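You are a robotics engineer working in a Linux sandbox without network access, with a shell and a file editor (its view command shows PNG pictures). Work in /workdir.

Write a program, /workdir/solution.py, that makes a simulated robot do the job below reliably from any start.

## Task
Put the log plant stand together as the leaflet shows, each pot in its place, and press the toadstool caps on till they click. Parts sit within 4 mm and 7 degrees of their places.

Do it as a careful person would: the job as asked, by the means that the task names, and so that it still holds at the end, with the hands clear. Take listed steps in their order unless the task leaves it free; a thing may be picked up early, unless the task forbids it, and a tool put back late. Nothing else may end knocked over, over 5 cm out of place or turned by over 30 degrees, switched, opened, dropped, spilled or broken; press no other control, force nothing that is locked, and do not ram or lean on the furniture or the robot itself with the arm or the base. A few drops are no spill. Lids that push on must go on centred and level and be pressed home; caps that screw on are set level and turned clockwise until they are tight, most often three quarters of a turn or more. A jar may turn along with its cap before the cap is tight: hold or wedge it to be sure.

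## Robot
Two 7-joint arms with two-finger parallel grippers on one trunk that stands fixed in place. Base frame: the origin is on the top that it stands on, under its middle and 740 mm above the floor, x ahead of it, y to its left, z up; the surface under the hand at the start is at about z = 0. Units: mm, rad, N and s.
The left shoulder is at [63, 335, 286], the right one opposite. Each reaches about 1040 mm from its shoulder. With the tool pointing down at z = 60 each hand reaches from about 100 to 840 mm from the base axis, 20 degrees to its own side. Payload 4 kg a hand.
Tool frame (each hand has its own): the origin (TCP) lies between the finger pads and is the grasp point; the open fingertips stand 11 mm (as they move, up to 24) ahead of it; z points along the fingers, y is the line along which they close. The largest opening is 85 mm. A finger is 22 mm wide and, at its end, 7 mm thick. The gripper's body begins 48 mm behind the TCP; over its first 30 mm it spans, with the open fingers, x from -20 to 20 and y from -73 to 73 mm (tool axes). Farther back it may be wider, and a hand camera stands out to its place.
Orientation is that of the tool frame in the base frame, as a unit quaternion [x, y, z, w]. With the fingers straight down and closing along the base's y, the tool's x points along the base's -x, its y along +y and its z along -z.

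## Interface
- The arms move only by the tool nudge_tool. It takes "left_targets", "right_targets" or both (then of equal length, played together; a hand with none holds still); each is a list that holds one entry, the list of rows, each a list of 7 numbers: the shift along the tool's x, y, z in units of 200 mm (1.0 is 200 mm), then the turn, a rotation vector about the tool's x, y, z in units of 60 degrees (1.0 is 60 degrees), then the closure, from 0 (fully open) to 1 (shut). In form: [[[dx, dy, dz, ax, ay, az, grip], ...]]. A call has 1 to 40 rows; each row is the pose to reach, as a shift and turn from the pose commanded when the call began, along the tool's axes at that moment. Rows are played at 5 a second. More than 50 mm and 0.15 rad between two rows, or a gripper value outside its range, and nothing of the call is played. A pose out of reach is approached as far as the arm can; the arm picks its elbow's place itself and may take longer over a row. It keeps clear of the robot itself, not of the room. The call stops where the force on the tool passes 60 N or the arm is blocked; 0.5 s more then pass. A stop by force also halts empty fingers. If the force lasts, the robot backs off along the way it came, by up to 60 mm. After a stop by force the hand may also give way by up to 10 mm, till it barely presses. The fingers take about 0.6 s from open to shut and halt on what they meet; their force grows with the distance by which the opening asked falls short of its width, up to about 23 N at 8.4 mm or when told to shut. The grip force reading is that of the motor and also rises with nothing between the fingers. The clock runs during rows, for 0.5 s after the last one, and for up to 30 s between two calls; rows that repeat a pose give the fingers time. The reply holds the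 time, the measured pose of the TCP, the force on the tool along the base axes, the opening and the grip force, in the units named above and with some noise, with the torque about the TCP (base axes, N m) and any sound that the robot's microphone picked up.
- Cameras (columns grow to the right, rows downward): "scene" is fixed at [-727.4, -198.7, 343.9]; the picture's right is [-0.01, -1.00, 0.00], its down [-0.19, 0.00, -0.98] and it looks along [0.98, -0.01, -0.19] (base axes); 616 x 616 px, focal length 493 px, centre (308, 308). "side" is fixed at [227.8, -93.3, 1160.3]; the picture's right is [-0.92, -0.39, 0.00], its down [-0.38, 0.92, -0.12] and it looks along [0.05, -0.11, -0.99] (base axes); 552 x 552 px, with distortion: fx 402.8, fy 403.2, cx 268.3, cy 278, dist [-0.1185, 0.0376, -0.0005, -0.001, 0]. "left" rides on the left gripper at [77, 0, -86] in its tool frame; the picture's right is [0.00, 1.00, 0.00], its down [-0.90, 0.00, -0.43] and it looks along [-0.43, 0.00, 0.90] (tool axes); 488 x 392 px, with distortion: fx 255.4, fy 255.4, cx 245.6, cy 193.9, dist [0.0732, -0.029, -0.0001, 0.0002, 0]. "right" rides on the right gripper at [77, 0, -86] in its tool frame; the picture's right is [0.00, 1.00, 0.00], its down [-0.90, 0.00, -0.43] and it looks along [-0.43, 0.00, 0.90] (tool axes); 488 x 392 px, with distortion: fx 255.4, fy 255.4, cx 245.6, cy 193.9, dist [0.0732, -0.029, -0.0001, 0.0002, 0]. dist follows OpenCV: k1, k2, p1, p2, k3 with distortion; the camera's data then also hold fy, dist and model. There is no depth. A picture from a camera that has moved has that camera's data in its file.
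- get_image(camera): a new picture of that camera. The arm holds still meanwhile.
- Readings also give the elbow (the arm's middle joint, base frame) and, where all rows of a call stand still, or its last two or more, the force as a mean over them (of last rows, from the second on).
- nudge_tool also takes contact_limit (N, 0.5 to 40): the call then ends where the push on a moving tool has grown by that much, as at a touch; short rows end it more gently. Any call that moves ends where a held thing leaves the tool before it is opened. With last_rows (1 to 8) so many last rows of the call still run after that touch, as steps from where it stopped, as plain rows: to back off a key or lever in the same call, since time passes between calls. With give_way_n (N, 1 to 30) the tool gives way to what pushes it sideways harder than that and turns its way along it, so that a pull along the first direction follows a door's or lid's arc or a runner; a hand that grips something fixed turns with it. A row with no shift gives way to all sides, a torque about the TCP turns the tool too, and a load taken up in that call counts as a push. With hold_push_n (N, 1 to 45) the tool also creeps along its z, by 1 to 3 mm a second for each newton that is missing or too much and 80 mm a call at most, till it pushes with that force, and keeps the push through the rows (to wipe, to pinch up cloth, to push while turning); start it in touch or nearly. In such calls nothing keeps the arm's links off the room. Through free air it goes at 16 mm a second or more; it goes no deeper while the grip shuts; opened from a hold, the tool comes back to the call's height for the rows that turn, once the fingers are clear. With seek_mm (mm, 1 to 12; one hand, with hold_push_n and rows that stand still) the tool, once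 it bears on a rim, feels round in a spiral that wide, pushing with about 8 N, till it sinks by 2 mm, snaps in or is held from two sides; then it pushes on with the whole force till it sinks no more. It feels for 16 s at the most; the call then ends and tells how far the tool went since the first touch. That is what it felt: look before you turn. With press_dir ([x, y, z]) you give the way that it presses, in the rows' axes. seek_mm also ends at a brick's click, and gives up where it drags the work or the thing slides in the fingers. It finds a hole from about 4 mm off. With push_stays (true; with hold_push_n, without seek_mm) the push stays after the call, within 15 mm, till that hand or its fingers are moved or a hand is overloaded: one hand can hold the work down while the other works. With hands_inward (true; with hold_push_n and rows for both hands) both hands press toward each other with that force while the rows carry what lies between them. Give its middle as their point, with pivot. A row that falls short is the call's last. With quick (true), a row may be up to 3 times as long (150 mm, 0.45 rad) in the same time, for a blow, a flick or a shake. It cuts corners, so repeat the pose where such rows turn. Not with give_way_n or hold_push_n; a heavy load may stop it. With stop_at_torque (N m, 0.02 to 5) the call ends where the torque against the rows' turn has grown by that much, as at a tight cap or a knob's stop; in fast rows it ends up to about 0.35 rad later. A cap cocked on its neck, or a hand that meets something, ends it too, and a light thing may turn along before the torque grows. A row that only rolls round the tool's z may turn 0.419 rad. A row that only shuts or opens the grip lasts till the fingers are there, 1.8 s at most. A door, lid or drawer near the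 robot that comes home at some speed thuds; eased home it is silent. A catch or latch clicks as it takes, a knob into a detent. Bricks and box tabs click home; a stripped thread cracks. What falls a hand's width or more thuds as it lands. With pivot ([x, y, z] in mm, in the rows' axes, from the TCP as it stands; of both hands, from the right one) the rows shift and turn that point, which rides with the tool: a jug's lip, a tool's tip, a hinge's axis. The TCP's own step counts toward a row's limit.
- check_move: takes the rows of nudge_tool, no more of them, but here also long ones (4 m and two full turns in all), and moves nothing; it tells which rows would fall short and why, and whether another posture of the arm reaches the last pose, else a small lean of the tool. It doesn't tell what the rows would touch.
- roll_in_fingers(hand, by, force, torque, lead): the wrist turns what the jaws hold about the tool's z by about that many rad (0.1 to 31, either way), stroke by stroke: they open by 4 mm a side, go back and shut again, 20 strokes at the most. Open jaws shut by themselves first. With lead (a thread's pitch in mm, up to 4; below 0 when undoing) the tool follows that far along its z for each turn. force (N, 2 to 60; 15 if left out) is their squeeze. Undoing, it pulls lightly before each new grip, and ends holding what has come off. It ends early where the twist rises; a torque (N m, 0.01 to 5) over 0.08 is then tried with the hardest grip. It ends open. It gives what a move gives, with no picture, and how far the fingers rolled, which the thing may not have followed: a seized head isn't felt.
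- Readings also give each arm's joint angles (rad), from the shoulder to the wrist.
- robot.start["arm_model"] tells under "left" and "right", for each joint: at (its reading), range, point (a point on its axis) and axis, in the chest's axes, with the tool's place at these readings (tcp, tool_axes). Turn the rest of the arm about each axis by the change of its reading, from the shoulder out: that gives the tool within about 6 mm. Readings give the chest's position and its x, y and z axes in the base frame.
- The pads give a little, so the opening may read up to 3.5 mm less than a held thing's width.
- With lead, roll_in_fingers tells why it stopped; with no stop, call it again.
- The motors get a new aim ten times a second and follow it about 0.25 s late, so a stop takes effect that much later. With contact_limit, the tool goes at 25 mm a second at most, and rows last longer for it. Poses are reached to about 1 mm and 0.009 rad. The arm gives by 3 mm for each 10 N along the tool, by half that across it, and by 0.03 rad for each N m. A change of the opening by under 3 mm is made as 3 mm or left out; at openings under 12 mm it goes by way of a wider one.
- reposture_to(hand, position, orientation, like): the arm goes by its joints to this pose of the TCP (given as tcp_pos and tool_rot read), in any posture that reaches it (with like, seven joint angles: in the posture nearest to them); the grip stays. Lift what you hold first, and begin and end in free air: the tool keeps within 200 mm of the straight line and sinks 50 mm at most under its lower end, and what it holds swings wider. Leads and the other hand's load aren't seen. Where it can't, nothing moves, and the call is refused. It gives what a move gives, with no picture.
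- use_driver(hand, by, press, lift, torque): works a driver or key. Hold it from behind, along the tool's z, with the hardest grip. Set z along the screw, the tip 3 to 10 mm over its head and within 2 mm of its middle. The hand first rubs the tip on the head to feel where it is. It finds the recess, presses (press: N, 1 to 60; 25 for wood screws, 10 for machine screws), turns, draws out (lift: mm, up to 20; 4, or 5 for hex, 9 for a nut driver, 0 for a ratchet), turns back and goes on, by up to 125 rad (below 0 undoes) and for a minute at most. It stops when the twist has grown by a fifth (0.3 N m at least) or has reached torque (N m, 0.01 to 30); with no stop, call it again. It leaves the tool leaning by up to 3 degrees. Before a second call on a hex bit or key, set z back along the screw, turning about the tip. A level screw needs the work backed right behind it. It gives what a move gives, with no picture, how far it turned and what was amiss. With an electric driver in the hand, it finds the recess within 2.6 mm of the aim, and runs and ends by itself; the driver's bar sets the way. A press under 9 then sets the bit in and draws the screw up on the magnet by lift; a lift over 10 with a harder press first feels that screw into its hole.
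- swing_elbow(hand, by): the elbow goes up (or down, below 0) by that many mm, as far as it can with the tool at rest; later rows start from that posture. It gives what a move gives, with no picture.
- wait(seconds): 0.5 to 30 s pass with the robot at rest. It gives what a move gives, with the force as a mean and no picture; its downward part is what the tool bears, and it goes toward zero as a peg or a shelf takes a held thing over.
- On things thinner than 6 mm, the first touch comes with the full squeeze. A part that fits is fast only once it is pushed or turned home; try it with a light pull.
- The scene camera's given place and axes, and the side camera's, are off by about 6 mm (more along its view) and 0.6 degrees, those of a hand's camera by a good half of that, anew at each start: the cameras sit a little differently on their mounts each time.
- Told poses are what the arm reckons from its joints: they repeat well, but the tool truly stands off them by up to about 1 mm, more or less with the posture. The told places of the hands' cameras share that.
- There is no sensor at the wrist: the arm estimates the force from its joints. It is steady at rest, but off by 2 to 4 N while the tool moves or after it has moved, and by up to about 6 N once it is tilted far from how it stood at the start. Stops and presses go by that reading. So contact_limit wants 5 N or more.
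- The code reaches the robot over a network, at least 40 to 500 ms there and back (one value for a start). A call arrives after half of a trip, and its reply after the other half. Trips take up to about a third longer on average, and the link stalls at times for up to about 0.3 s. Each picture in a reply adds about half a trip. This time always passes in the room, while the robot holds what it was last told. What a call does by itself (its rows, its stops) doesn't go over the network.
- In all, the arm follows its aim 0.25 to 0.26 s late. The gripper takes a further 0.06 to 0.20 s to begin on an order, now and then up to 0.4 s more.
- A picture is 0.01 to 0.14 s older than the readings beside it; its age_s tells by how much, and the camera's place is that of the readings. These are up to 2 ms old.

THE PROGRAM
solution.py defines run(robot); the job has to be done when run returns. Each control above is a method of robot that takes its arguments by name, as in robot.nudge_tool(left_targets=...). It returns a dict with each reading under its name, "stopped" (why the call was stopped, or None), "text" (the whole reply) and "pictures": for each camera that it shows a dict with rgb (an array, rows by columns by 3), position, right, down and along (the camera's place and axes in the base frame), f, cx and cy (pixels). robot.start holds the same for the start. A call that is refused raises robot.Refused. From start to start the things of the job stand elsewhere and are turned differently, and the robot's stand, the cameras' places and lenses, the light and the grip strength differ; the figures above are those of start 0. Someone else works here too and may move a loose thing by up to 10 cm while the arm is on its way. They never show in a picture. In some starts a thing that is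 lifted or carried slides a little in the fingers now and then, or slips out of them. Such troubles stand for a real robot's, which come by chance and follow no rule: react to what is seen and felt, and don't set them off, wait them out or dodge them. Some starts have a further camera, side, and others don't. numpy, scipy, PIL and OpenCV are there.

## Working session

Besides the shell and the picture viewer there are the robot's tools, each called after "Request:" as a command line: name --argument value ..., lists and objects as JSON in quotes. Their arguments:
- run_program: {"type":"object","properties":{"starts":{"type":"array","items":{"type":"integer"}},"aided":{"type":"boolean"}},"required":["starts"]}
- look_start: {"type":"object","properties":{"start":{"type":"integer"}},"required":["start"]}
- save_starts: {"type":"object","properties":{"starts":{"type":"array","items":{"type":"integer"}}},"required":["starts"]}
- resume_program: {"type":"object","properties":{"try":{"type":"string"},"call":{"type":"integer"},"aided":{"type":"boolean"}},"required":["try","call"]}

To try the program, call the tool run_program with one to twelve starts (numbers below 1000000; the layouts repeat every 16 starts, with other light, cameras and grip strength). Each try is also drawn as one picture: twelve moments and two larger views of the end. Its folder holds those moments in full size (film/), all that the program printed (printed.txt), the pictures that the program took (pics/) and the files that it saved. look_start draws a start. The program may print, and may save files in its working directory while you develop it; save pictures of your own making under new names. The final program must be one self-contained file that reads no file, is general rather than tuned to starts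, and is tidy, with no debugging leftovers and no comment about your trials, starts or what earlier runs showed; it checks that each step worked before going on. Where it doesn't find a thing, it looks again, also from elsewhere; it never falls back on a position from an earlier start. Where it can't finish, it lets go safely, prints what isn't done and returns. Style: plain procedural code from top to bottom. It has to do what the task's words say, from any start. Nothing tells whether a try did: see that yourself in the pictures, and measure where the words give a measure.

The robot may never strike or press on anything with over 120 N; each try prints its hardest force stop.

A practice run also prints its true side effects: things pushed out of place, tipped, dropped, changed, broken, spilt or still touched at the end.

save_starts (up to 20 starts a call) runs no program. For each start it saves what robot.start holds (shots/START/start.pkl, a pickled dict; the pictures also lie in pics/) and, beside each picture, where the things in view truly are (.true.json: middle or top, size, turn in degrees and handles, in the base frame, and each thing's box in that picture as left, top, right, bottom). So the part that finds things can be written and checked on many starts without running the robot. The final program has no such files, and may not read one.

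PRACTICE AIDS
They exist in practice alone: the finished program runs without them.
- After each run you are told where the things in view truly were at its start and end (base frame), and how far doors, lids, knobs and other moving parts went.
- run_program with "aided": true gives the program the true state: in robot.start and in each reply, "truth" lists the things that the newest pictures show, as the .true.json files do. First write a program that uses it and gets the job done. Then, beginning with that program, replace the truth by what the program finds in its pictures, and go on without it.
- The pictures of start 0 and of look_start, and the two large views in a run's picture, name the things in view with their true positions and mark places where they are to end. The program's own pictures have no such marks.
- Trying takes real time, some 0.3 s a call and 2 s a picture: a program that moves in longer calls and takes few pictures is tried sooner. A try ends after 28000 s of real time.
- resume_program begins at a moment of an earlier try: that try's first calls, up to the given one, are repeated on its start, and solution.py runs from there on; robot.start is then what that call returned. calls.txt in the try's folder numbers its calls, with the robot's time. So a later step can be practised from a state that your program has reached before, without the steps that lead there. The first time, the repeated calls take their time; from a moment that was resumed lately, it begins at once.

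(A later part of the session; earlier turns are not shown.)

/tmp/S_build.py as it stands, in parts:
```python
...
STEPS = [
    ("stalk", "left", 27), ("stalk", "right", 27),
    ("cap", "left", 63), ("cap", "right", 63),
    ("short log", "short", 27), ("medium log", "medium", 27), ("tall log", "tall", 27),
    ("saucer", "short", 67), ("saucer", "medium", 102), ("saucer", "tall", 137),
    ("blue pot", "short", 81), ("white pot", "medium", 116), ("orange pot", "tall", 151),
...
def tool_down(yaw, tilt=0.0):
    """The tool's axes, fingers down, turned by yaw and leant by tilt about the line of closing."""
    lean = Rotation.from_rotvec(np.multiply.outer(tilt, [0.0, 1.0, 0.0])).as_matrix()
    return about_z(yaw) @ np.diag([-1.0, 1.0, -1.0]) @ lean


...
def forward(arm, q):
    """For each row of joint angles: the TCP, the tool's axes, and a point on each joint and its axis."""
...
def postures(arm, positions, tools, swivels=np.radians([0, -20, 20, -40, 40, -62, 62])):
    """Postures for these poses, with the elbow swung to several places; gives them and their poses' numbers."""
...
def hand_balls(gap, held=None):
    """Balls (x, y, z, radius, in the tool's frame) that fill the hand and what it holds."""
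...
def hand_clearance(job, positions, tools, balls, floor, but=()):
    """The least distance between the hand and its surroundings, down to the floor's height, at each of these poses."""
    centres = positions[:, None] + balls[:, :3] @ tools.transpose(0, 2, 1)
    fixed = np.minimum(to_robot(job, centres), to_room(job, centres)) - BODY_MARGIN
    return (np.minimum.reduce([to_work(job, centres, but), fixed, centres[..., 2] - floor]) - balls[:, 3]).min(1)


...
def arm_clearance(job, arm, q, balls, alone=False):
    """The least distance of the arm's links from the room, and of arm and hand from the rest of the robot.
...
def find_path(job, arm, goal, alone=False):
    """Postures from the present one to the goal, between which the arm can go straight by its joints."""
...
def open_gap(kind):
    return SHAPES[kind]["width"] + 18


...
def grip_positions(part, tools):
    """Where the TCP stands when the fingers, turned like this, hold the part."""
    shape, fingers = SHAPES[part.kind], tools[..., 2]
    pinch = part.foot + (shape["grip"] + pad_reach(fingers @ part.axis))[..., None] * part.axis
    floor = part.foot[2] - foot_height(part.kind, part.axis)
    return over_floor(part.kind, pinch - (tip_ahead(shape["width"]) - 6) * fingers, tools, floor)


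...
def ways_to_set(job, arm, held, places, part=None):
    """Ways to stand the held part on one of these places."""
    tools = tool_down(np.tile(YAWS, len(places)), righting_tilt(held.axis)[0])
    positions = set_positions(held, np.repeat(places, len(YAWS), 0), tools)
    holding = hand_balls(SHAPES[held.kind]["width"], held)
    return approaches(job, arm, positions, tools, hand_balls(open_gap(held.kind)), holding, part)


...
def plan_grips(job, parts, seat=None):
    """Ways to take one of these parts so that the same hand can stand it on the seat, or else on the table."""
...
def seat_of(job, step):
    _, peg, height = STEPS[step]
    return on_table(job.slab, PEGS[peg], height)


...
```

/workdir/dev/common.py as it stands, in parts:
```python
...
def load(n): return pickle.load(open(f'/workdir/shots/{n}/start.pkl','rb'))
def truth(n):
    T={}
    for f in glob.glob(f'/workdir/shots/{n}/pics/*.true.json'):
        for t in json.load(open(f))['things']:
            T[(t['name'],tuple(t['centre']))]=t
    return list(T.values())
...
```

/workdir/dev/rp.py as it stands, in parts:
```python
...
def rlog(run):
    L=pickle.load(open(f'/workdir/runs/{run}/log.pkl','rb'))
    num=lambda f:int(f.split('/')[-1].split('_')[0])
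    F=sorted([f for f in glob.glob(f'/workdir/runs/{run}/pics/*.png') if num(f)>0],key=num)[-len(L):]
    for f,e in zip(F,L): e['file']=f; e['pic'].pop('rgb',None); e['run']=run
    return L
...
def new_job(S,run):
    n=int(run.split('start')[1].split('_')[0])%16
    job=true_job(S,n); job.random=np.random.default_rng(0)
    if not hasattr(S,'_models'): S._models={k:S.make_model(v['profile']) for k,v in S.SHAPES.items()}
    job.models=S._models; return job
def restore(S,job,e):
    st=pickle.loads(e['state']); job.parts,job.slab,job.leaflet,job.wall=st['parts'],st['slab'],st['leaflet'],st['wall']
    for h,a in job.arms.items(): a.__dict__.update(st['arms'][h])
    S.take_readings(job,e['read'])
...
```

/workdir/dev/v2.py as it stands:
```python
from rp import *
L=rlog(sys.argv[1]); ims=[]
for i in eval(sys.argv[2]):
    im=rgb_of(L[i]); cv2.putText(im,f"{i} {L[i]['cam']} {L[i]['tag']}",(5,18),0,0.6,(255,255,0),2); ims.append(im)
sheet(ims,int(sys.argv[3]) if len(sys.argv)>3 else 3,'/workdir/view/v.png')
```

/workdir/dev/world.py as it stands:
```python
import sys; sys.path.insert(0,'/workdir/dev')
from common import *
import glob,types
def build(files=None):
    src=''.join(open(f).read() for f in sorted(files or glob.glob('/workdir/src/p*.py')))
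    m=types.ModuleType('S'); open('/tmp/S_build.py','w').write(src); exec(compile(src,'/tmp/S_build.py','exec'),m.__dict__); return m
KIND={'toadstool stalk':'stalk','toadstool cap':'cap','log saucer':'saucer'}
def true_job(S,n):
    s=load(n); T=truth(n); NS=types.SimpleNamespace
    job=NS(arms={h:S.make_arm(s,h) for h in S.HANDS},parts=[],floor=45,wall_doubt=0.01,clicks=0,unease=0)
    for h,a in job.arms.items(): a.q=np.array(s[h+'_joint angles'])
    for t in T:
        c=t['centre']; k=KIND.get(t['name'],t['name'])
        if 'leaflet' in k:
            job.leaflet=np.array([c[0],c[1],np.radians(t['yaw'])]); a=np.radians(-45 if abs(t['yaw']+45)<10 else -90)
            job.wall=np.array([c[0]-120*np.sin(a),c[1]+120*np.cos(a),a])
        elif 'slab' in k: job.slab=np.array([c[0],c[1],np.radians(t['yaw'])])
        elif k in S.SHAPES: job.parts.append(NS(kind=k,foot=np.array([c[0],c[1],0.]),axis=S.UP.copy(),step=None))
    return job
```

```bash
cd /workdir/dev; python v2.py 011_start6 "[61,62,63]" 3; grep -n "" ../runs/011_start7/printed.txt | sed -n '/>> fetch 0/,$p' | grep -v "repos" | cut -c1-200 | head -150
```

```text
195:>> fetch 0 ('stalk', 'left', 27) pic 42
196:  plan_grips 187 cpu 0.9
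197:    169 nudge l 347.2 [350.9, 86.2, 379.9] F [1.1, -0.8, -1.2] gap 38.8 0.0    
201:  way 187 ('left', 'tilt', -30, 'cost', 6.3, 'lift', 90) cpu 0.1
202:    fit 2 moved [0.3 0.2 0. ] stalk mid [303.  82.  22.] tilt 0 e0.56 c0.78 s1.0 err [ 0.1 -0.7 -0. ] tilt 0
203:    174 nudge l 355.4 [303.2, 73.2, 80.0] F [1.4, -1.5, 0.4] gap 38.8 0.1    
204:    fit 2 moved [ 0.1 -0.3  0. ] stalk mid [303.  82.  22.] tilt 0 e0.53 c0.75 s1.0 err [ 0.2 -1.  -0. ] tilt 0
205:    176 nudge l 358.8 [303.7, 72.6, 29.2] F [1.1, -1.9, 0.2] gap 38.8 0.1  {'contact_limit': 10}  
206:    fit 2 moved [0.  0.2 0. ] stalk mid [303.  82.  22.] tilt 0 e0.89 c0.62 s1.0 err [ 0.3 -0.8 -0. ] tilt 0
207:    178 nudge l 360.3 [303.4, 72.8, 28.9] F [1.1, -1.3, 0.3] gap 21.8 27.7    
208:    fit 2 moved [-0.7  0.4  0. ] stalk mid [303.  83.  22.] tilt 0 e0.76 c0.15 s1.0 err [-0.3 -0.3 -0. ] tilt 0
209:    180 nudge l 362.1 [302.9, 72.8, 119.7] F [1.9, -0.6, -0.6] gap 21.8 27.9    
210:>> seat 0 left pic 46
215:  way 12 ('left', 'tilt', -30, 'cost', 1.8, 'lift', 90) cpu 0.2
216:    fit 1 moved [ 0.   0.  -0.2] stalk mid [ 106. -255.  139.] tilt 0 e0.75 c-0.51 s1.0 err [-0.1 -0.6 -0.2] tilt 0
217:    fit 3 moved [-0.1 -0.1 -0.3] stalk mid [ 106. -255.  139.] tilt 1 e0.74 c-0.50 s1.0 err [-0.2 -0.7 -0.4] tilt 0
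218:  slab [ 164.42 -187.49    0.58] err [ 0.4 -0.5 -0. ] n [57] sh [1.] cpu 0.0
219:    186 nudge l 373.8 [111.0, -246.8, 85.9] F [-0.4, -0.4, -1.1] gap 21.8 28.0    
220:    fit 1 moved [0. 0. 0.] stalk mid [ 107. -256.   79.] tilt 0 e0.81 c-0.66 s1.0 err [ 0.7 -0.7 -0.1] tilt 0
221:    fit 3 moved [-0.7 -1.2 -0.4] stalk mid [ 106. -257.   78.] tilt 1 e0.82 c-0.67 s1.0 err [ 0.  -1.9 -0.6] tilt 0
222:  slab [ 164.79 -187.85    0.58] err [ 0.8 -0.9 -0.1] n [49] sh [0.98] cpu 0.0
223:    188 nudge l 375.2 [110.5, -246.7, 86.0] F [-0.2, -0.2, -0.8] gap 21.8 27.8    
224:    189 nudge l 377.9 [110.8, -247.2, 56.0] F [0.9, -1.5, 0.8] gap 21.8 27.5  {'contact_limit': 6}  STOP stopped in row 9 (left hand): contact
225:    190 nudge l 379.3 [110.8, -247.2, 55.9] F [0.3, 1.4, 9.4] gap 21.8 27.9  {'contact_limit': 14}  
226:    fit 1 moved [ 0.   0.  -0.1] stalk mid [ 107. -256.   49.] tilt 0 e0.60 c-0.72 s1.0 err [ 0.5 -1.1 -0.2] tilt 0
227:    fit 3 moved [-2.7 -4.7 -1. ] stalk mid [ 104. -261.   48.] tilt 3 e0.70 c-0.68 s1.0 err [-2.2 -5.8 -1.1] tilt 0
228:    192 nudge l 381.2 [111.2, -246.8, 55.7] F [0.1, -1.3, 0.6] gap 38.8 0.0    
229:    193 nudge l 382.7 [110.9, -246.8, 146.6] F [0.2, 0.2, -1.4] gap 38.8 0.0    
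230:  slab [ 164.1  -187.93    0.57] err [ 0.1 -0.9 -0.4] n [51] sh [0.96] cpu 0.0
231:    fit 2 moved [ 0.6 -0.3  0. ] stalk mid [ 106. -256.   49.] tilt 0 e0.53 c-0.93 s0.7 err [-0.8 -0.8  0. ] tilt 0
232:    fit 5 moved [ 0.7 -0.   2.9] stalk mid [ 106. -256.   52.] tilt 8 e0.51 c-0.92 s0.7 err [-0.6 -0.6  2.9] tilt 0
233:  is_seated False stalk mid [ 106. -256.   49.] tilt 0 err [-1.4 -0.6  0. ] tilt 0
234:Setback: the stalk doesn't seem to sit on its seat
235:>> recover pic 50
236:    195 wait r 385.9 [416.7, -459.9, 380.1] F [-0.9, -1.0, 1.3] gap 85.3 0.0  {'seconds': 2}  
237:>> take_stock pic 50
238:>> look_round pic 50
247:  slab [ 163.75 -187.22    0.58] err [-0.3 -0.2  0.1] n [135 129 135] sh [0.69 0.59 0.71] cpu 0.0
248:    fit 2 moved [-0.3 -0.2  0. ] stalk mid [ 106. -256.   49.] tilt 0 e0.58 c-0.27 s3.0 err [-1.4 -0.6  0. ] tilt 0
249:    fit 5 moved [-0.3 -0.3 -0.2] stalk mid [ 106. -256.   49.] tilt 1 e0.59 c-0.27 s3.0 err [-1.4 -0.7 -0.2] tilt 0
250:  is_seated True stalk mid [ 106. -255.   49.] tilt 0 err [-1.1 -0.4  0. ] tilt 0
251:>> survey pic 53
261:  candidates 10 cpu 2.1 
262:      tall log mid [238. 114.  59.] tilt 0 e1.46 c0.71 s2.5 err [-1.2  0.  -0.5] tilt 0 
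263:      short log mid [106.  32.  25.] tilt 0 e1.33 c0.73 s3.0 err [-0.6 -0.5 -0.5] tilt 0 
264:      medium log mid [ 53. 171.  42.] tilt 0 e1.26 c0.78 s2.8 err [-0.1 -0.6 -0. ] tilt 0 
265:      saucer mid [ 356. -282.   11.] tilt 0 e1.19 c0.85 s3.0 err [-0.4 -0.8  0. ] tilt 0 
266:      cap mid [174. 145.  10.] tilt 0 e1.39 c0.60 s3.0 err [-1.1 -1.2  0. ] tilt 0 
267:      cap mid [ 99. -82.  10.] tilt 0 e1.38 c0.57 s3.0 err [-1.5 -0.6  0. ] tilt 0 
268:      saucer mid [ 508. -183.   11.] tilt 0 e1.14 c0.82 s2.0 err [-0.9 -1.   0. ] tilt 0 
269:      saucer mid [ 658. -399.   11.] tilt 0 e1.06 c0.82 s3.0 err [-1.2 -0.2  0. ] tilt 0 
270:      medium log mid [238. 114.  42.] tilt 0 e1.08 c0.64 s2.7 err [184.8 -58.1  -0. ] tilt 0 
271:      short log mid [ 52. 171.  25.] tilt 0 e0.97 c0.68 s3.0 err [-55.2 138.4  -0.5] tilt 0 
272:      orange pot mid [ 487. -551.   25.] tilt 0 e0.97 c0.41 s3.0 err [-0.9 -1.3 -0. ] tilt 0 
273:      blue pot mid [ 657. -168.   25.] tilt 0 e0.98 c0.37 s2.0 err [-1.5  0.  -0. ] tilt 0 
274:      short log mid [238. 114.  25.] tilt 0 e0.84 c0.43 s2.9 err [130.9  80.8  -0.5] tilt 0 
275:      stalk mid [119. 112.  22.] tilt 0 e0.68 c0.54 s2.7 err [ 0.  -0.2 -0. ] tilt 0 
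276:      stalk mid [119. 111.  22.] tilt 0 e0.66 c0.53 s2.7 err [ 0.3 -0.7 -0. ] tilt 0 
277:      stalk mid [119. 112.  22.] tilt 0 e0.67 c0.51 s3.0 err [-0.3 -0.1 -0. ] tilt 0 
278:      white pot mid [ 518. -340.   25.] tilt 0 e0.83 c0.25 s3.0 err [-1.4 -0.2  0. ] tilt 0
279:  FOUND missing [] hunches []
280:>> fetch 1 ('stalk', 'right', 27) pic 60
281:  plan_grips 1074 cpu 0.7
282:    223 nudge r 432.0 [580.5, -241.4, 294.4] F [-0.4, -0.2, -0.2] gap 39.4 0.1    
289:  way 1074 ('right', 'tilt', 15, 'cost', 5.2, 'lift', 90) cpu 0.1
290:    fit 2 moved [0. 0. 0.] stalk mid [119. 112.  22.] tilt 0 e0.49 c0.91 s1.0 err [ 0.  -0.2 -0. ] tilt 0
291:    231 nudge r 447.4 [122.7, 113.8, 80.1] F [0.6, 0.0, 0.6] gap 39.4 0.0    
292:    fit 2 moved [0.2 0.1 0. ] stalk mid [119. 112.  22.] tilt 0 e0.64 c0.92 s1.0 err [ 0.3 -0.1 -0. ] tilt 0
293:    233 nudge r 450.8 [122.6, 114.0, 29.3] F [-0.5, 0.6, 0.3] gap 39.4 0.0  {'contact_limit': 10}  
294:    fit 2 moved [ 0.1 -0.1  0. ] stalk mid [119. 112.  22.] tilt 0 e0.90 c0.93 s1.0 err [ 0.4 -0.2 -0. ] tilt 0
295:    235 nudge r 452.5 [122.9, 114.3, 29.3] F [-0.7, 0.5, 0.7] gap 21.8 28.1    
296:    fit 2 moved [ 0.5 -0.4  0. ] stalk mid [120. 112.  22.] tilt 0 e0.69 c0.82 s1.0 err [-0.3 -1.2 -0. ] tilt 0
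297:    237 nudge r 454.3 [123.3, 113.9, 119.4] F [-0.5, -0.6, -1.9] gap 21.8 27.9    
298:>> seat 1 right pic 64
301:  way 202 ('right', 'tilt', 15, 'cost', 1.8, 'lift', 90) cpu 0.0
302:    fit 1 moved [0.  0.  1.2] stalk mid [ 247. -185.  141.] tilt 0 e0.70 c0.74 s1.0 err [-0.1 -0.4  0.6] tilt 0
303:    fit 3 moved [-0.5 -0.5  2.9] stalk mid [ 246. -186.  142.] tilt 0 e0.74 c0.73 s1.0 err [-0.7 -0.9  2.3] tilt 0
304:  slab [ 163.57 -187.25    0.57] err [-0.4 -0.3 -0.4] n [97] sh [0.96] cpu 0.0
305:    241 nudge r 460.1 [248.0, -183.1, 84.6] F [-0.6, -0.2, -0.1] gap 21.8 28.2    
306:    fit 1 moved [ 0.   0.  -0.4] stalk mid [ 246. -186.   78.] tilt 0 e0.66 c0.48 s1.0 err [ 0.6 -0.4  0.2] tilt 0
307:    fit 3 moved [-0.4 -0.4  0.9] stalk mid [ 245. -187.   79.] tilt 0 e0.72 c0.46 s1.0 err [ 0.2 -0.8  1.5] tilt 0
308:  slab [ 164.28 -187.01    0.57] err [ 0.3 -0.  -0.1] n [55] sh [0.93] cpu 0.0
309:    243 nudge r 461.4 [249.7, -182.4, 85.1] F [-0.9, -0.6, -0.8] gap 21.8 27.5    
310:    244 nudge r 464.1 [249.3, -182.2, 55.9] F [0.6, 0.3, 0.8] gap 21.8 28.0  {'contact_limit': 6}  STOP stopped in row 9 (right hand): contact
311:    245 nudge r 465.6 [249.5, -182.2, 55.9] F [0.7, 0.1, 1.3] gap 21.8 28.1  {'contact_limit': 14}  STOP stopped in row 3 (right hand): contact
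312:    fit 1 moved [ 0.   0.  -0.5] stalk mid [ 247. -186.   49.] tilt 0 e0.53 c0.19 s1.0 err [ 0.1 -0.5 -0.1] tilt 0
313:    fit 3 moved [ 2.4  2.4 -3.6] stalk mid [ 249. -183.   46.] tilt 6 e0.50 c0.35 s1.0 err [ 2.5  1.9 -3.1] tilt 0
314:    247 nudge r 467.2 [249.4, -182.2, 55.9] F [0.7, 0.0, 0.6] gap 38.8 0.2    
315:    248 nudge r 468.6 [249.6, -182.7, 146.5] F [1.2, -0.6, -1.6] gap 38.8 0.1    
316:  slab [ 163.45 -187.05    0.57] err [-0.6 -0.  -0.4] n [99] sh [0.95] cpu 0.0
317:    fit 2 moved [0.4 0.8 0. ] stalk mid [ 247. -185.   49.] tilt 0 e0.61 c0.51 s1.0 err [-0.3 -0.3  0. ] tilt 0
318:    fit 5 moved [0.2 0.8 0.6] stalk mid [ 247. -185.   50.] tilt 0 e0.61 c0.50 s1.0 err [-0.5 -0.4  0.6] tilt 0
319:  is_seated True stalk mid [ 246. -186.   49.] tilt 0 err [-0.7 -1.1  0. ] tilt 0
320:>> fetch 2 ('cap', 'left', 63) pic 68
321:  plan_grips 28 cpu 0.6
322:    250 nudge r 470.8 [249.3, -182.6, 146.4] F [1.0, -0.5, -1.4] gap 55.8 0.1    
326:  way 28 ('right', 'tilt', -30, 'cost', 9.8, 'lift', 90) cpu 0.0
327:    fit 2 moved [0.5 0.  0. ] cap mid [174. 145.  10.] tilt 0 e1.43 c0.71 s1.0 err [-0.6 -1.2  0. ] tilt 0
328:    255 nudge r 479.7 [165.8, 142.4, 55.4] F [-0.1, -0.1, 0.9] gap 55.8 0.0    
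329:    fit 2 moved [0.2 0.3 0. ] cap mid [175. 145.  10.] tilt 0 e1.49 c0.69 s1.0 err [-0.3 -0.9  0. ] tilt 0
330:    257 nudge r 482.0 [166.6, 142.6, 26.6] F [1.6, -1.2, 0.9] gap 55.8 0.1  {'contact_limit': 10}  
331:    fit 2 moved [ 0.5 -0.1  0. ] cap mid [175. 145.  10.] tilt 0 e1.36 c0.62 s1.0 err [ 0.1 -0.9  0. ] tilt 0
332:    259 nudge r 483.8 [166.6, 142.7, 26.9] F [1.5, -1.2, 0.8] gap 37.7 27.7    
333:    fit 2 moved [ 0.6 -0.4  0. ] cap mid [176. 145.  10.] tilt 0 e1.27 c0.64 s1.0 err [ 0.7 -0.4  0. ] tilt 0
334:    261 nudge r 485.5 [166.5, 142.8, 117.4] F [-0.4, -0.5, 0.1] gap 37.7 27.6    
335:>> seat 2 right pic 72
336:  way 3 None cpu 0.0
337:>> set_down pic 72
338:    fit 1 moved [0.  0.  0.3] cap mid [176. 145. 101.] tilt 0 e1.12 c0.61 s1.0 err [ 0.6 -1.3  0.9] tilt 0
339:    fit 3 moved [ 1.7  0.5 -0.4] cap mid [177. 145. 100.] tilt 2 e1.13 c0.65 s1.0 err [ 2.3 -0.9  0.1] tilt 0
343:  way 2422 ('right', 'tilt', -30, 'cost', 0.7, 'lift', 90) cpu 0.1
344:    266 nudge r 493.6 [363.0, -155.4, 51.9] F [-0.4, -0.7, 0.0] gap 37.7 28.0    
345:    267 nudge r 496.7 [363.6, -156.3, 27.1] F [0.1, -0.7, -0.2] gap 37.7 28.3  {'contact_limit': 7}  STOP stopped in row 10 (right hand): contact
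346:    268 nudge r 498.0 [363.7, -156.4, 27.1] F [0.3, -0.8, -0.8] gap 56.4 0.0    
347:    269 nudge r 499.5 [363.0, -156.1, 116.4] F [1.7, 0.0, -1.4] gap 56.4 0.1    
348:    fit 2 moved [0.2 0.  0. ] cap mid [ 361. -165.   10.] tilt 0 e1.45 c0.72 s1.0 err [-1.2 -1.1  0. ] tilt 0
349:>> fetch 2 ('cap', 'left', 63) pic 74
350:  plan_grips 316 cpu 0.9
352:  way 316 ('right', 'tilt', -30, 'cost', 9.0, 'lift', 90) cpu 0.0
353:    fit 2 moved [0.  0.2 0. ] cap mid [ 361. -165.   10.] tilt 0 e1.44 c0.72 s1.0 err [-1.2 -0.9  0. ] tilt 0
354:    273 nudge r 503.4 [362.6, -156.9, 55.7] F [-0.2, -0.3, -1.0] gap 56.4 0.0    
355:    fit 2 moved [-0.5  0.1  0. ] cap mid [ 360. -165.   10.] tilt 0 e1.50 c0.65 s1.0 err [-1.7 -0.8  0. ] tilt 0
356:    275 nudge r 505.7 [362.0, -156.7, 26.2] F [0.8, -1.0, -1.2] gap 56.4 0.0  {'contact_limit': 10}  
357:    fit 2 moved [ 0.3 -1.4  0. ] cap mid [ 361. -166.   10.] tilt 0 e1.21 c0.61 s1.0 err [-1.4 -2.2  0. ] tilt 0
358:    277 nudge r 507.9 [362.3, -156.6, 26.7] F [0.8, -0.9, -1.0] gap 37.7 28.2    
359:    fit 2 moved [-0.8 -0.2  0. ] cap mid [ 359. -166.   10.] tilt 0 e1.13 c0.62 s1.0 err [-2.  -2.2  0. ] tilt 0
360:    279 nudge r 509.8 [362.1, -156.5, 116.9] F [0.9, 0.5, -1.9] gap 37.7 28.2    
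361:>> seat 2 right pic 78
362:  way 6 None cpu 0.0
363:>> set_down pic 78
364:    fit 1 moved [ 0.  0. -0.] cap mid [ 359. -166.  100.] tilt 0 e1.12 c0.62 s1.0 err [-2.3 -2.1  0.2] tilt 0
365:    fit 3 moved [-0.2 -0.7 -0.4] cap mid [ 359. -167.  100.] tilt 3 e1.19 c0.60 s1.0 err [-2.5 -2.8 -0.2] tilt 0
367:  way 2544 ('right', 'tilt', -30, 'cost', 0.6, 'lift', 90) cpu 0.0
368:    282 nudge r 514.2 [347.8, -433.4, 51.3] F [0.4, -1.2, -1.8] gap 37.7 27.5    
369:    283 nudge r 517.3 [348.2, -433.8, 26.4] F [-1.3, -0.9, -0.9] gap 37.7 27.4  {'contact_limit': 7}  STOP stopped in row 10 (right hand): contact
370:    284 nudge r 518.7 [348.1, -433.9, 26.4] F [-1.4, -1.1, -1.4] gap 55.8 0.1    
371:    285 nudge r 520.0 [347.9, -433.9, 116.7] F [-0.3, -0.6, -1.0] gap 55.8 0.1    
372:    fit 2 moved [1.1 0.8 0. ] cap mid [ 342. -440.   10.] tilt 0 e1.50 c0.69 s1.0 err [-1.3 -0.8  0. ] tilt 0
373:>> fetch 2 ('cap', 'left', 63) pic 80
374:  plan_grips 310 cpu 0.7
376:  way 310 ('right', 'tilt', -30, 'cost', 9.2, 'lift', 90) cpu 0.0
377:    fit 2 moved [0.2 0.4 0. ] cap mid [ 342. -439.   10.] tilt 0 e1.49 c0.69 s1.0 err [-1.2 -0.4  0. ] tilt 0
378:    289 nudge r 523.6 [348.1, -433.3, 55.3] F [0.2, -0.7, -1.4] gap 55.8 0.0    
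379:    fit 2 moved [ 0.2 -0.1  0. ] cap mid [ 342. -439.   10.] tilt 0 e1.46 c0.58 s1.0 err [-0.9 -0.5  0. ] tilt 0
380:    291 nudge r 526.0 [348.4, -433.1, 26.6] F [1.6, -1.5, -1.0] gap 55.8 0.0  {'contact_limit': 10}  
381:    fit 2 moved [-1.4 -0.9  0. ] cap mid [ 341. -440.   10.] tilt 0 e1.25 c0.54 s1.0 err [-2.4 -1.4  0. ] tilt 0
382:    293 nudge r 527.3 [346.6, -434.1, 26.6] F [1.4, -1.1, -1.3] gap 55.8 0.1  {'contact_limit': 10}  
383:    294 nudge r 529.2 [346.8, -433.9, 26.8] F [1.9, -1.0, -1.0] gap 37.7 28.3    
384:    fit 2 moved [-0.7 -0.2  0. ] cap mid [ 340. -440.   10.] tilt 0 e1.13 c0.52 s1.0 err [-2.2 -1.5 -0. ] tilt 0
385:    296 nudge r 531.0 [346.2, -434.0, 117.1] F [1.0, -0.3, -2.4] gap 37.7 27.7    
```

View /workdir/view/v.png

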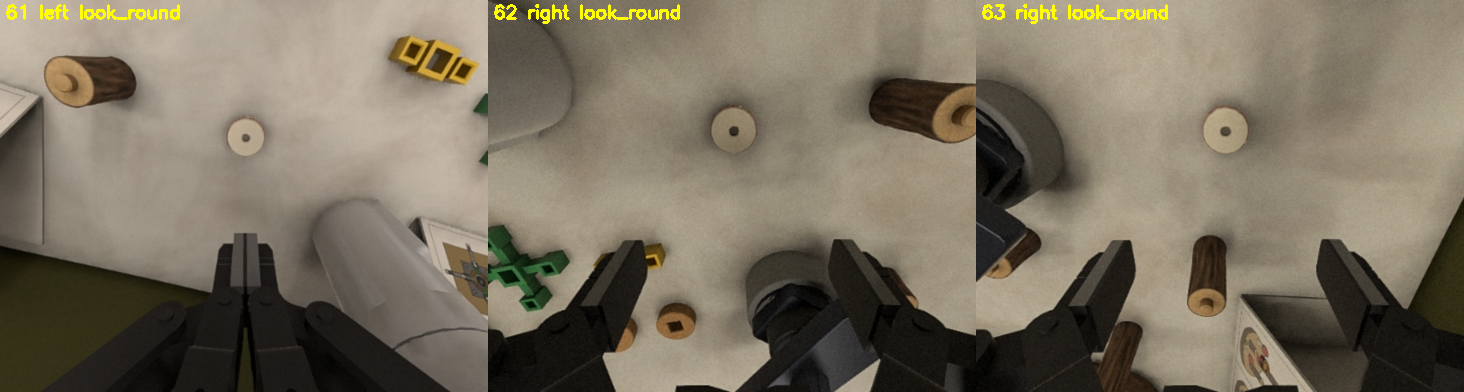

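```bash
cd /workdir/dev; cat > t1.py <<'EOF'
from rp import *
S=build(); 
def dbg(run,i,step,hand):
    L=rlog(run); job=new_job(S,run); restore(S,job,L[i]); arm=job.arms[hand]
    print(run,i,'slab',job.slab,'seat',S.seat_of(job,step),'held',arm.held and arm.held.kind)
    ways=S.ways_to_set(job,arm,arm.held,S.seat_of(job,step)[None])
    for w in ways:
        balls=S.hand_balls(arm.gap,arm.held)
        tcp,tool,_,_=S.forward(arm,w.top)
        print(round(w.cost,1),w.lift,w.top,'hand',S.hand_clearance(job,tcp,tool,balls,job.floor),'arm',S.arm_clearance(job,arm,w.top,balls,True), S.find_path(job,arm,w.top,True) is not None)
dbg('011_start7',72,2,'right')
dbg('011_start7',78,2,'right')
def dbg2(run,i,step):
    L=rlog(run); job=new_job(S,run); restore(S,job,L[i])
    print(run,i,'slab',job.slab,'seat',S.seat_of(job,step))
    parts=[p for p in job.parts if p.step is None and p.kind==S.STEPS[step][0]]
    print([ (p.foot,p.axis) for p in parts])
    for seat in (S.seat_of(job,step),None):
        ways=S.plan_grips(job,parts,seat); print(len(ways))
        for w in sorted(ways,key=S.total_cost)[:24:4]:
            arm=w.arm
            balls=S.hand_balls(arm.gap,arm.held)
            tcp,tool,_,_=S.forward(arm,w.top)
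            print(arm.hand,round(w.cost,1),w.lift,w.top,'hand',S.hand_clearance(job,tcp,tool,balls,job.floor),'arm',S.arm_clearance(job,arm,w.top,balls,True), S.find_path(job,arm,w.top,True) is not None)
dbg2('011_start10',162,11)
dbg2('011_start9',195,4)
dbg2('011_start11',237,4)
EOF
python t1.py; grep -n -A14 "fetch 11 .* pic 162" ../runs/011_start10/printed.txt | cut -c1-200;  grep -n -A8 "fetch 4 .* pic 195" ../runs/011_start9/printed.txt | cut -c1-200; grep -n -A8 "fetch 4 .* pic 237" ../runs/011_start11/printed.txt | cut -c1-200;  grep -n -A8 "press pic 52" ../runs/011_start5/printed.txt | cut -c1-200
```

```text
011_start7 72 slab [ 163.45 -187.05    0.57] seat [ 104.93 -254.66   63.  ] held cap
5.8 210.0 [-0.34  0.74 -2.    2.08  0.21  1.7  -1.1 ] hand [10.42] arm [-4.29] False
5.1 210.0 [-0.16  0.75 -1.99  2.07  0.23  1.74 -1.01] hand [10.1] arm [-4.9] False
5.1 210.0 [-0.16  0.74 -1.99  2.07 -2.91 -1.74  2.13] hand [10.1] arm [-4.9] False
011_start7 78 slab [ 163.45 -187.05    0.57] seat [ 104.93 -254.66   63.  ] held cap
5.5 210.0 [-0.33  0.74 -1.99  2.08  0.21  1.7  -1.1 ] hand [10.42] arm [-4.29] False
5.0 210.0 [-0.16  0.75 -1.99  2.07  0.23  1.74 -1.01] hand [10.1] arm [-4.9] False
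5.0 210.0 [ 0.01  0.75 -2.    2.08  0.26  1.78 -0.93] hand [10.5] arm [-4.96] False
5.5 210.0 [-0.33  0.74 -2.    2.08 -2.93 -1.7   2.05] hand [10.42] arm [-4.29] False
5.0 210.0 [-0.16  0.75 -1.99  2.07 -2.91 -1.74  2.13] hand [10.1] arm [-4.9] False
5.0 210.0 [ 0.01  0.74 -2.    2.08 -2.89 -1.78  2.21] hand [10.5] arm [-4.95] False
011_start10 162 slab [ 290.63 -270.33   -1.6 ] seat [ 320.05 -319.26  116.  ]
[(array([ 175.58, -319.29,    0.02]), array([0., 0., 1.]))]
0
0
011_start9 195 slab [ 347.18 -196.51   -0.9 ] seat [ 309.69 -220.35   27.  ]
[(array([  41.7 , -130.8 ,    0.02]), array([0., 0., 1.]))]
291
left 2.6 90.0 [ 1.61  0.56  0.    1.72 -0.    0.86 -1.35] hand [59.02] arm [33.21] False
left 2.7 90.0 [ 1.61  0.56  0.    1.72 -0.    0.86 -1.08] hand [59.02] arm [20.98] True
left 2.6 90.0 [ 1.23  0.64 -0.58  1.71  0.43  0.92 -1.46] hand [59.02] arm [20.98] False
left 2.7 90.0 [ 1.61  0.56  0.    1.72 -0.    0.86  1.01] hand [56.94] arm [29.74] False
left 2.5 90.0 [ 1.01  0.81 -1.02  1.7   0.77  1.09 -2.02] hand [59.02] arm [33.14] False
left 2.7 90.0 [ 1.61  0.56  0.    1.72 -0.    0.86  1.53] hand [58.51] arm [33.3] False
1675
left 0.7 90.0 [ 1.61  0.56  0.    1.72 -0.    0.86 -1.35] hand [59.02] arm [33.21] False
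left 0.9 90.0 [ 1.61  0.56  0.    1.72 -0.    0.86 -2.13] hand [56.94] arm [33.18] False
left 0.7 90.0 [ 1.61  0.56  0.    1.72 -0.    0.86  1.8 ] hand [52.51] arm [33.29] False
left 0.9 90.0 [ 1.61  0.56  0.    1.72 -0.    0.86  1.27] hand [57.28] arm [33.31] False
left 0.9 90.0 [ 1.23  0.64 -0.58  1.71  0.43  0.92 -1.46] hand [59.02] arm [20.98] False
left 1.1 90.0 [ 1.61  0.56  0.    1.72 -0.    0.86  0.75] hand [58.06] arm [17.86] False
011_start11 237 slab [315.42 -93.16  -1.83] seat [273.88 -77.39  27.  ]
[(array([ 158.15, -284.4 ,    0.02]), array([0., 0., 1.]))]
0
0
760:>> fetch 11 ('white pot', 'medium', 116) pic 162
761-  plan_grips 0 cpu 0.1
762-  way 0 None cpu 0.0
763-  plan_grips 0 cpu 0.2
764-  way 0 None cpu 0.0
765-Setback: no hand gets at the white pot
766->> recover pic 162
767-    529 wait r 814.7 [250.3, -263.6, 217.7] F [-0.5, 1.7, 1.5] gap 62.1 0.1  {'seconds': 2}  
768->> take_stock pic 162
769->> look_round pic 162
770-    530 repos l 817.1 [14.6, 73.8, 380.2] F [-0.3, -1.3, 0.2] gap 75.7 0.1 0.02   
771-    531 repos r 819.9 [255.0, -251.1, 245.4] F [-0.5, 0.4, 1.1] gap 62.1 0.1 0.02   
772-    532 repos r 822.5 [264.3, -229.5, 280.8] F [0.7, 1.2, 0.0] gap 62.1 0.0 0.01   
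773-    534 repos r 825.2 [277.5, -246.5, 277.7] F [-0.3, 1.7, 2.2] gap 62.1 0.1 0.02   
774-    535 repos r 827.6 [301.7, -264.6, 278.4] F [-1.0, 1.8, 1.1] gap 62.1 0.0 0.05   
1114:>> fetch 4 ('short log', 'short', 27) pic 195
1115-  plan_grips 291 cpu 0.1
1116-    742 nudge l 1112.4 [-183.8, 241.5, 379.8] F [0.6, -1.4, 1.0] gap 53.5 0.1    
1117-  way 291 None cpu 14.0
1118-  plan_grips 1675 cpu 0.6
1119-  way 1675 None cpu 11.9
1120-Setback: no hand gets at the short log
1121->> recover pic 195
1122-    743 wait r 1141.5 [564.0, -381.8, 293.7] F [-3.4, 0.0, 0.1] gap 0.0 24.5  {'seconds': 2}  
1391:>> fetch 4 ('short log', 'short', 27) pic 237
1392-  plan_grips 0 cpu 0.1
1393-  way 0 None cpu 0.0
1394-  plan_grips 0 cpu 0.2
1395-  way 0 None cpu 0.0
1396-Setback: no hand gets at the short log
1397->> recover pic 237
1398-    858 wait r 1456.2 [477.0, -378.5, 293.9] F [2.0, -0.8, 1.8] gap 0.0 29.7  {'seconds': 2}  
1399->> take_stock pic 237
274:>> press pic 52
275-  way 438 None cpu 10.4
276-Setback: no hand gets at the cap
277->> recover pic 52
278-    195 wait r 387.8 [245.1, -268.4, 179.4] F [-1.0, 1.1, 1.6] gap 56.4 0.0  {'seconds': 2}  
279->> take_stock pic 52
280->> look_round pic 52
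281-    196 repos r 390.5 [239.0, -253.7, 228.7] F [-0.3, -0.6, 1.3] gap 56.4 0.2 0.07   
282-    197 repos r 393.4 [237.7, -236.8, 280.4] F [-0.3, 0.1, 0.9] gap 56.4 0.1 0.06   
```

```bash
cd /workdir/dev; cat > t2.py <<'EOF'
from rp import *
S=build(); 
def dbg2(run,i,step):
    L=rlog(run); job=new_job(S,run); restore(S,job,L[i])
    part=[p for p in job.parts if p.step is None and p.kind==S.STEPS[step][0]][0]
    print(run,part.foot,[(p.kind,p.foot) for p in job.parts if np.linalg.norm((p.foot-part.foot)[:2])<200])
    for arm in job.arms.values():
      print(arm.hand,arm.low,arm.high,arm.lengths,arm.shoulder)
      for tilt in S.TILTS:
        tools=S.tool_down(S.YAWS,tilt); pos=S.grip_positions(part,tools); balls=S.hand_balls(S.open_gap(part.kind))
        g=np.min([S.hand_clearance(job,pos+h*S.UP,tools,balls,-100,[part]) for h in (0,15,35,60,90)],0)
        g0=S.hand_clearance(job,pos,tools,balls,0,[part])
        ok=(g>0)&(g0>-1.5)
        q,wh=S.postures(arm,pos[ok],tools[ok])
        ac=S.arm_clearance(job,arm,q,balls,True) if len(q) else np.array([-999])
        q2,wh2=S.postures(arm,pos[ok]+90*S.UP,tools[ok])
        ac2=S.arm_clearance(job,arm,q2,balls,True) if len(q2) else np.array([-999])
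        print('  tilt',round(np.degrees(tilt)),'hand ok',ok.sum(),g.max().round(1),'postures',len(q),'best arm',ac.max().round(1),'top',len(q2),ac2.max().round(1))
dbg2('011_start10',162,11)
dbg2('011_start11',237,4)
EOF
python t2.py; python - <<'EOF'
import sys; sys.path.insert(0,'/workdir/dev')
from rp import *
import os
for d in sorted(glob.glob('/workdir/runs/01[01]_*')):
    run=d.split('/')[-1]; n=int(run.split('start')[1]); T=truth(n)
    L=pickle.load(open(d+'/log.pkl','rb'))
    s0=[t for t in T if 'slab' in t['name']][0]
    last=None
    for e in L:
        for t in e['truth'] or []:
            if 'slab' in t['name']: last=t
    print(run,s0['centre'],s0['yaw'],'->',last['centre'],last['yaw'])
EOF
```

```text
011_start10 [ 175.58 -319.29    0.02] [('stalk', array([ 267.21, -184.04,   27.  ])), ('stalk', array([ 245.13, -339.55,   27.  ])), ('cap', array([ 267.21, -184.04,   63.  ])), ('cap', array([ 245.13, -339.55,   63.  ])), ('short log', array([ 246.55, -264.66,   27.  ])), ('medium log', array([ 320.05, -319.26,   27.  ])), ('tall log', array([ 329.81, -226.17,   27.  ])), ('saucer', array([ 246.55, -264.66,   67.  ])), ('saucer', array([ 320.05, -319.26,  102.  ])), ('white pot', array([ 175.58, -319.29,    0.02])), ('saucer', array([ 329.81, -226.17,  137.  ])), ('blue pot', array([ 246.55, -264.66,   81.  ]))]
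left [-3.05 -2.2  -3.05  0.03 -3.05 -2.04 -3.05] [3.05 2.2  3.05 2.53 3.05 2.04 3.05] [420.79 314.33 309.5 ] [ 59.93 329.88 285.7 ]
  tilt 0 hand ok 2 12.7 postures 50 best arm -43.0 top 50 -46.2
  tilt 15 hand ok 0 -0.8 postures 0 best arm -999 top 0 -999
  tilt -15 hand ok 0 -0.8 postures 0 best arm -999 top 0 -999
  tilt 30 hand ok 0 -3.5 postures 0 best arm -999 top 0 -999
  tilt -30 hand ok 0 -3.5 postures 0 best arm -999 top 0 -999
  tilt 45 hand ok 0 -10.4 postures 0 best arm -999 top 0 -999
  tilt -45 hand ok 0 -10.4 postures 0 best arm -999 top 0 -999
  tilt 60 hand ok 0 -5.8 postures 0 best arm -999 top 0 -999
  tilt 75 hand ok 0 -3.1 postures 0 best arm -999 top 0 -999
right [-3.05 -2.2  -3.05  0.03 -3.05 -2.04 -3.05] [3.05 2.2  3.05 2.53 3.05 2.04 3.05] [420.75 314.29 309.5 ] [  59.67 -330.12  285.7 ]
  tilt 0 hand ok 2 12.7 postures 0 best arm -999 top 0 -999
  tilt 15 hand ok 0 -0.8 postures 0 best arm -999 top 0 -999
  tilt -15 hand ok 0 -0.8 postures 0 best arm -999 top 0 -999
  tilt 30 hand ok 0 -3.5 postures 0 best arm -999 top 0 -999
  tilt -30 hand ok 0 -3.5 postures 0 best arm -999 top 0 -999
  tilt 45 hand ok 0 -10.4 postures 0 best arm -999 top 0 -999
  tilt -45 hand ok 0 -10.4 postures 0 best arm -999 top 0 -999
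  tilt 60 hand ok 0 -5.8 postures 0 best arm -999 top 0 -999
  tilt 75 hand ok 0 -3.1 postures 0 best arm -999 top 0 -999
011_start11 [ 158.15 -284.4     0.02] [('stalk', array([ 255.07, -149.9 ,   27.  ])), ('cap', array([ 255.07, -149.9 ,   63.  ])), ('saucer', array([ 252.46, -323.8 ,    0.04])), ('medium log', array([ 184.64, -252.5 ,   -0.04])), ('short log', array([ 158.15, -284.4 ,    0.02]))]
left [-3.05 -2.2  -3.05  0.03 -3.05 -2.04 -3.05] [3.05 2.2  3.05 2.53 3.05 2.04 3.05] [420.79 314.32 309.5 ] [ 60.03 330.01 285.8 ]
  tilt 0 hand ok 4 5.1 postures 98 best arm -52.2 top 100 -56.3
  tilt 15 hand ok 0 -1.4 postures 0 best arm -999 top 0 -999
  tilt -15 hand ok 3 1.5 postures 74 best arm 18.7 top 73 2.9
  tilt 30 hand ok 0 -5.5 postures 0 best arm -999 top 0 -999
  tilt -30 hand ok 0 -5.5 postures 0 best arm -999 top 0 -999
  tilt 45 hand ok 0 -9.1 postures 0 best arm -999 top 0 -999
  tilt -45 hand ok 0 -9.1 postures 0 best arm -999 top 0 -999
  tilt 60 hand ok 0 -5.4 postures 0 best arm -999 top 0 -999
  tilt 75 hand ok 0 -5.4 postures 0 best arm -999 top 0 -999
right [-3.05 -2.2  -3.05  0.03 -3.05 -2.04 -3.05] [3.05 2.2  3.05 2.53 3.05 2.04 3.05] [420.78 314.4  309.5 ] [  60.17 -329.99  285.8 ]
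  tilt 0 hand ok 4 5.1 postures 0 best arm -999 top 0 -999
  tilt 15 hand ok 0 -1.4 postures 0 best arm -999 top 0 -999
  tilt -15 hand ok 3 1.5 postures 0 best arm -999 top 0 -999
  tilt 30 hand ok 0 -5.5 postures 0 best arm -999 top 0 -999
  tilt -30 hand ok 0 -5.5 postures 0 best arm -999 top 0 -999
  tilt 45 hand ok 0 -9.1 postures 0 best arm -999 top 0 -999
  tilt -45 hand ok 0 -9.1 postures 0 best arm -999 top 0 -999
  tilt 60 hand ok 0 -5.4 postures 0 best arm -999 top 0 -999
  tilt 75 hand ok 0 -5.4 postures 0 best arm -999 top 0 -999
010_start0 [328.0, -155.0, 22.0] -45.0 -> [328.0, -155.0, 22.0] -45.0
010_start1 [322.0, -192.0, 22.0] -90.0 -> [322.0, -192.0, 22.0] -90.0
011_start10 [322.0, -292.0, 22.0] -90.0 -> [291.0, -271.0, 22.0] -91.0
011_start11 [315.0, -92.0, 22.0] -105.0 -> [316.0, -92.0, 22.0] -105.0
011_start2 [299.0, -151.0, 22.0] -42.0 -> [257.0, -101.0, 22.0] -39.0
011_start3 [276.0, -90.0, 22.0] -41.0 -> [276.0, -90.0, 22.0] -41.0
011_start4 [293.0, -120.0, 22.0] -45.0 -> [293.0, -120.0, 22.0] -45.0
011_start5 [222.0, -190.0, 22.0] -45.0 -> [222.0, -190.0, 22.0] -45.0
011_start6 [289.0, -276.0, 22.0] -139.0 -> [289.0, -276.0, 22.0] -139.0
011_start7 [247.0, -142.0, 22.0] 33.0 -> [164.0, -187.0, 22.0] 33.0
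011_start8 [306.0, -191.0, 22.0] -43.0 -> [306.0, -191.0, 22.0] -43.0
011_start9 [348.0, -196.0, 22.0] -51.0 -> [348.0, -196.0, 22.0] -51.0
```

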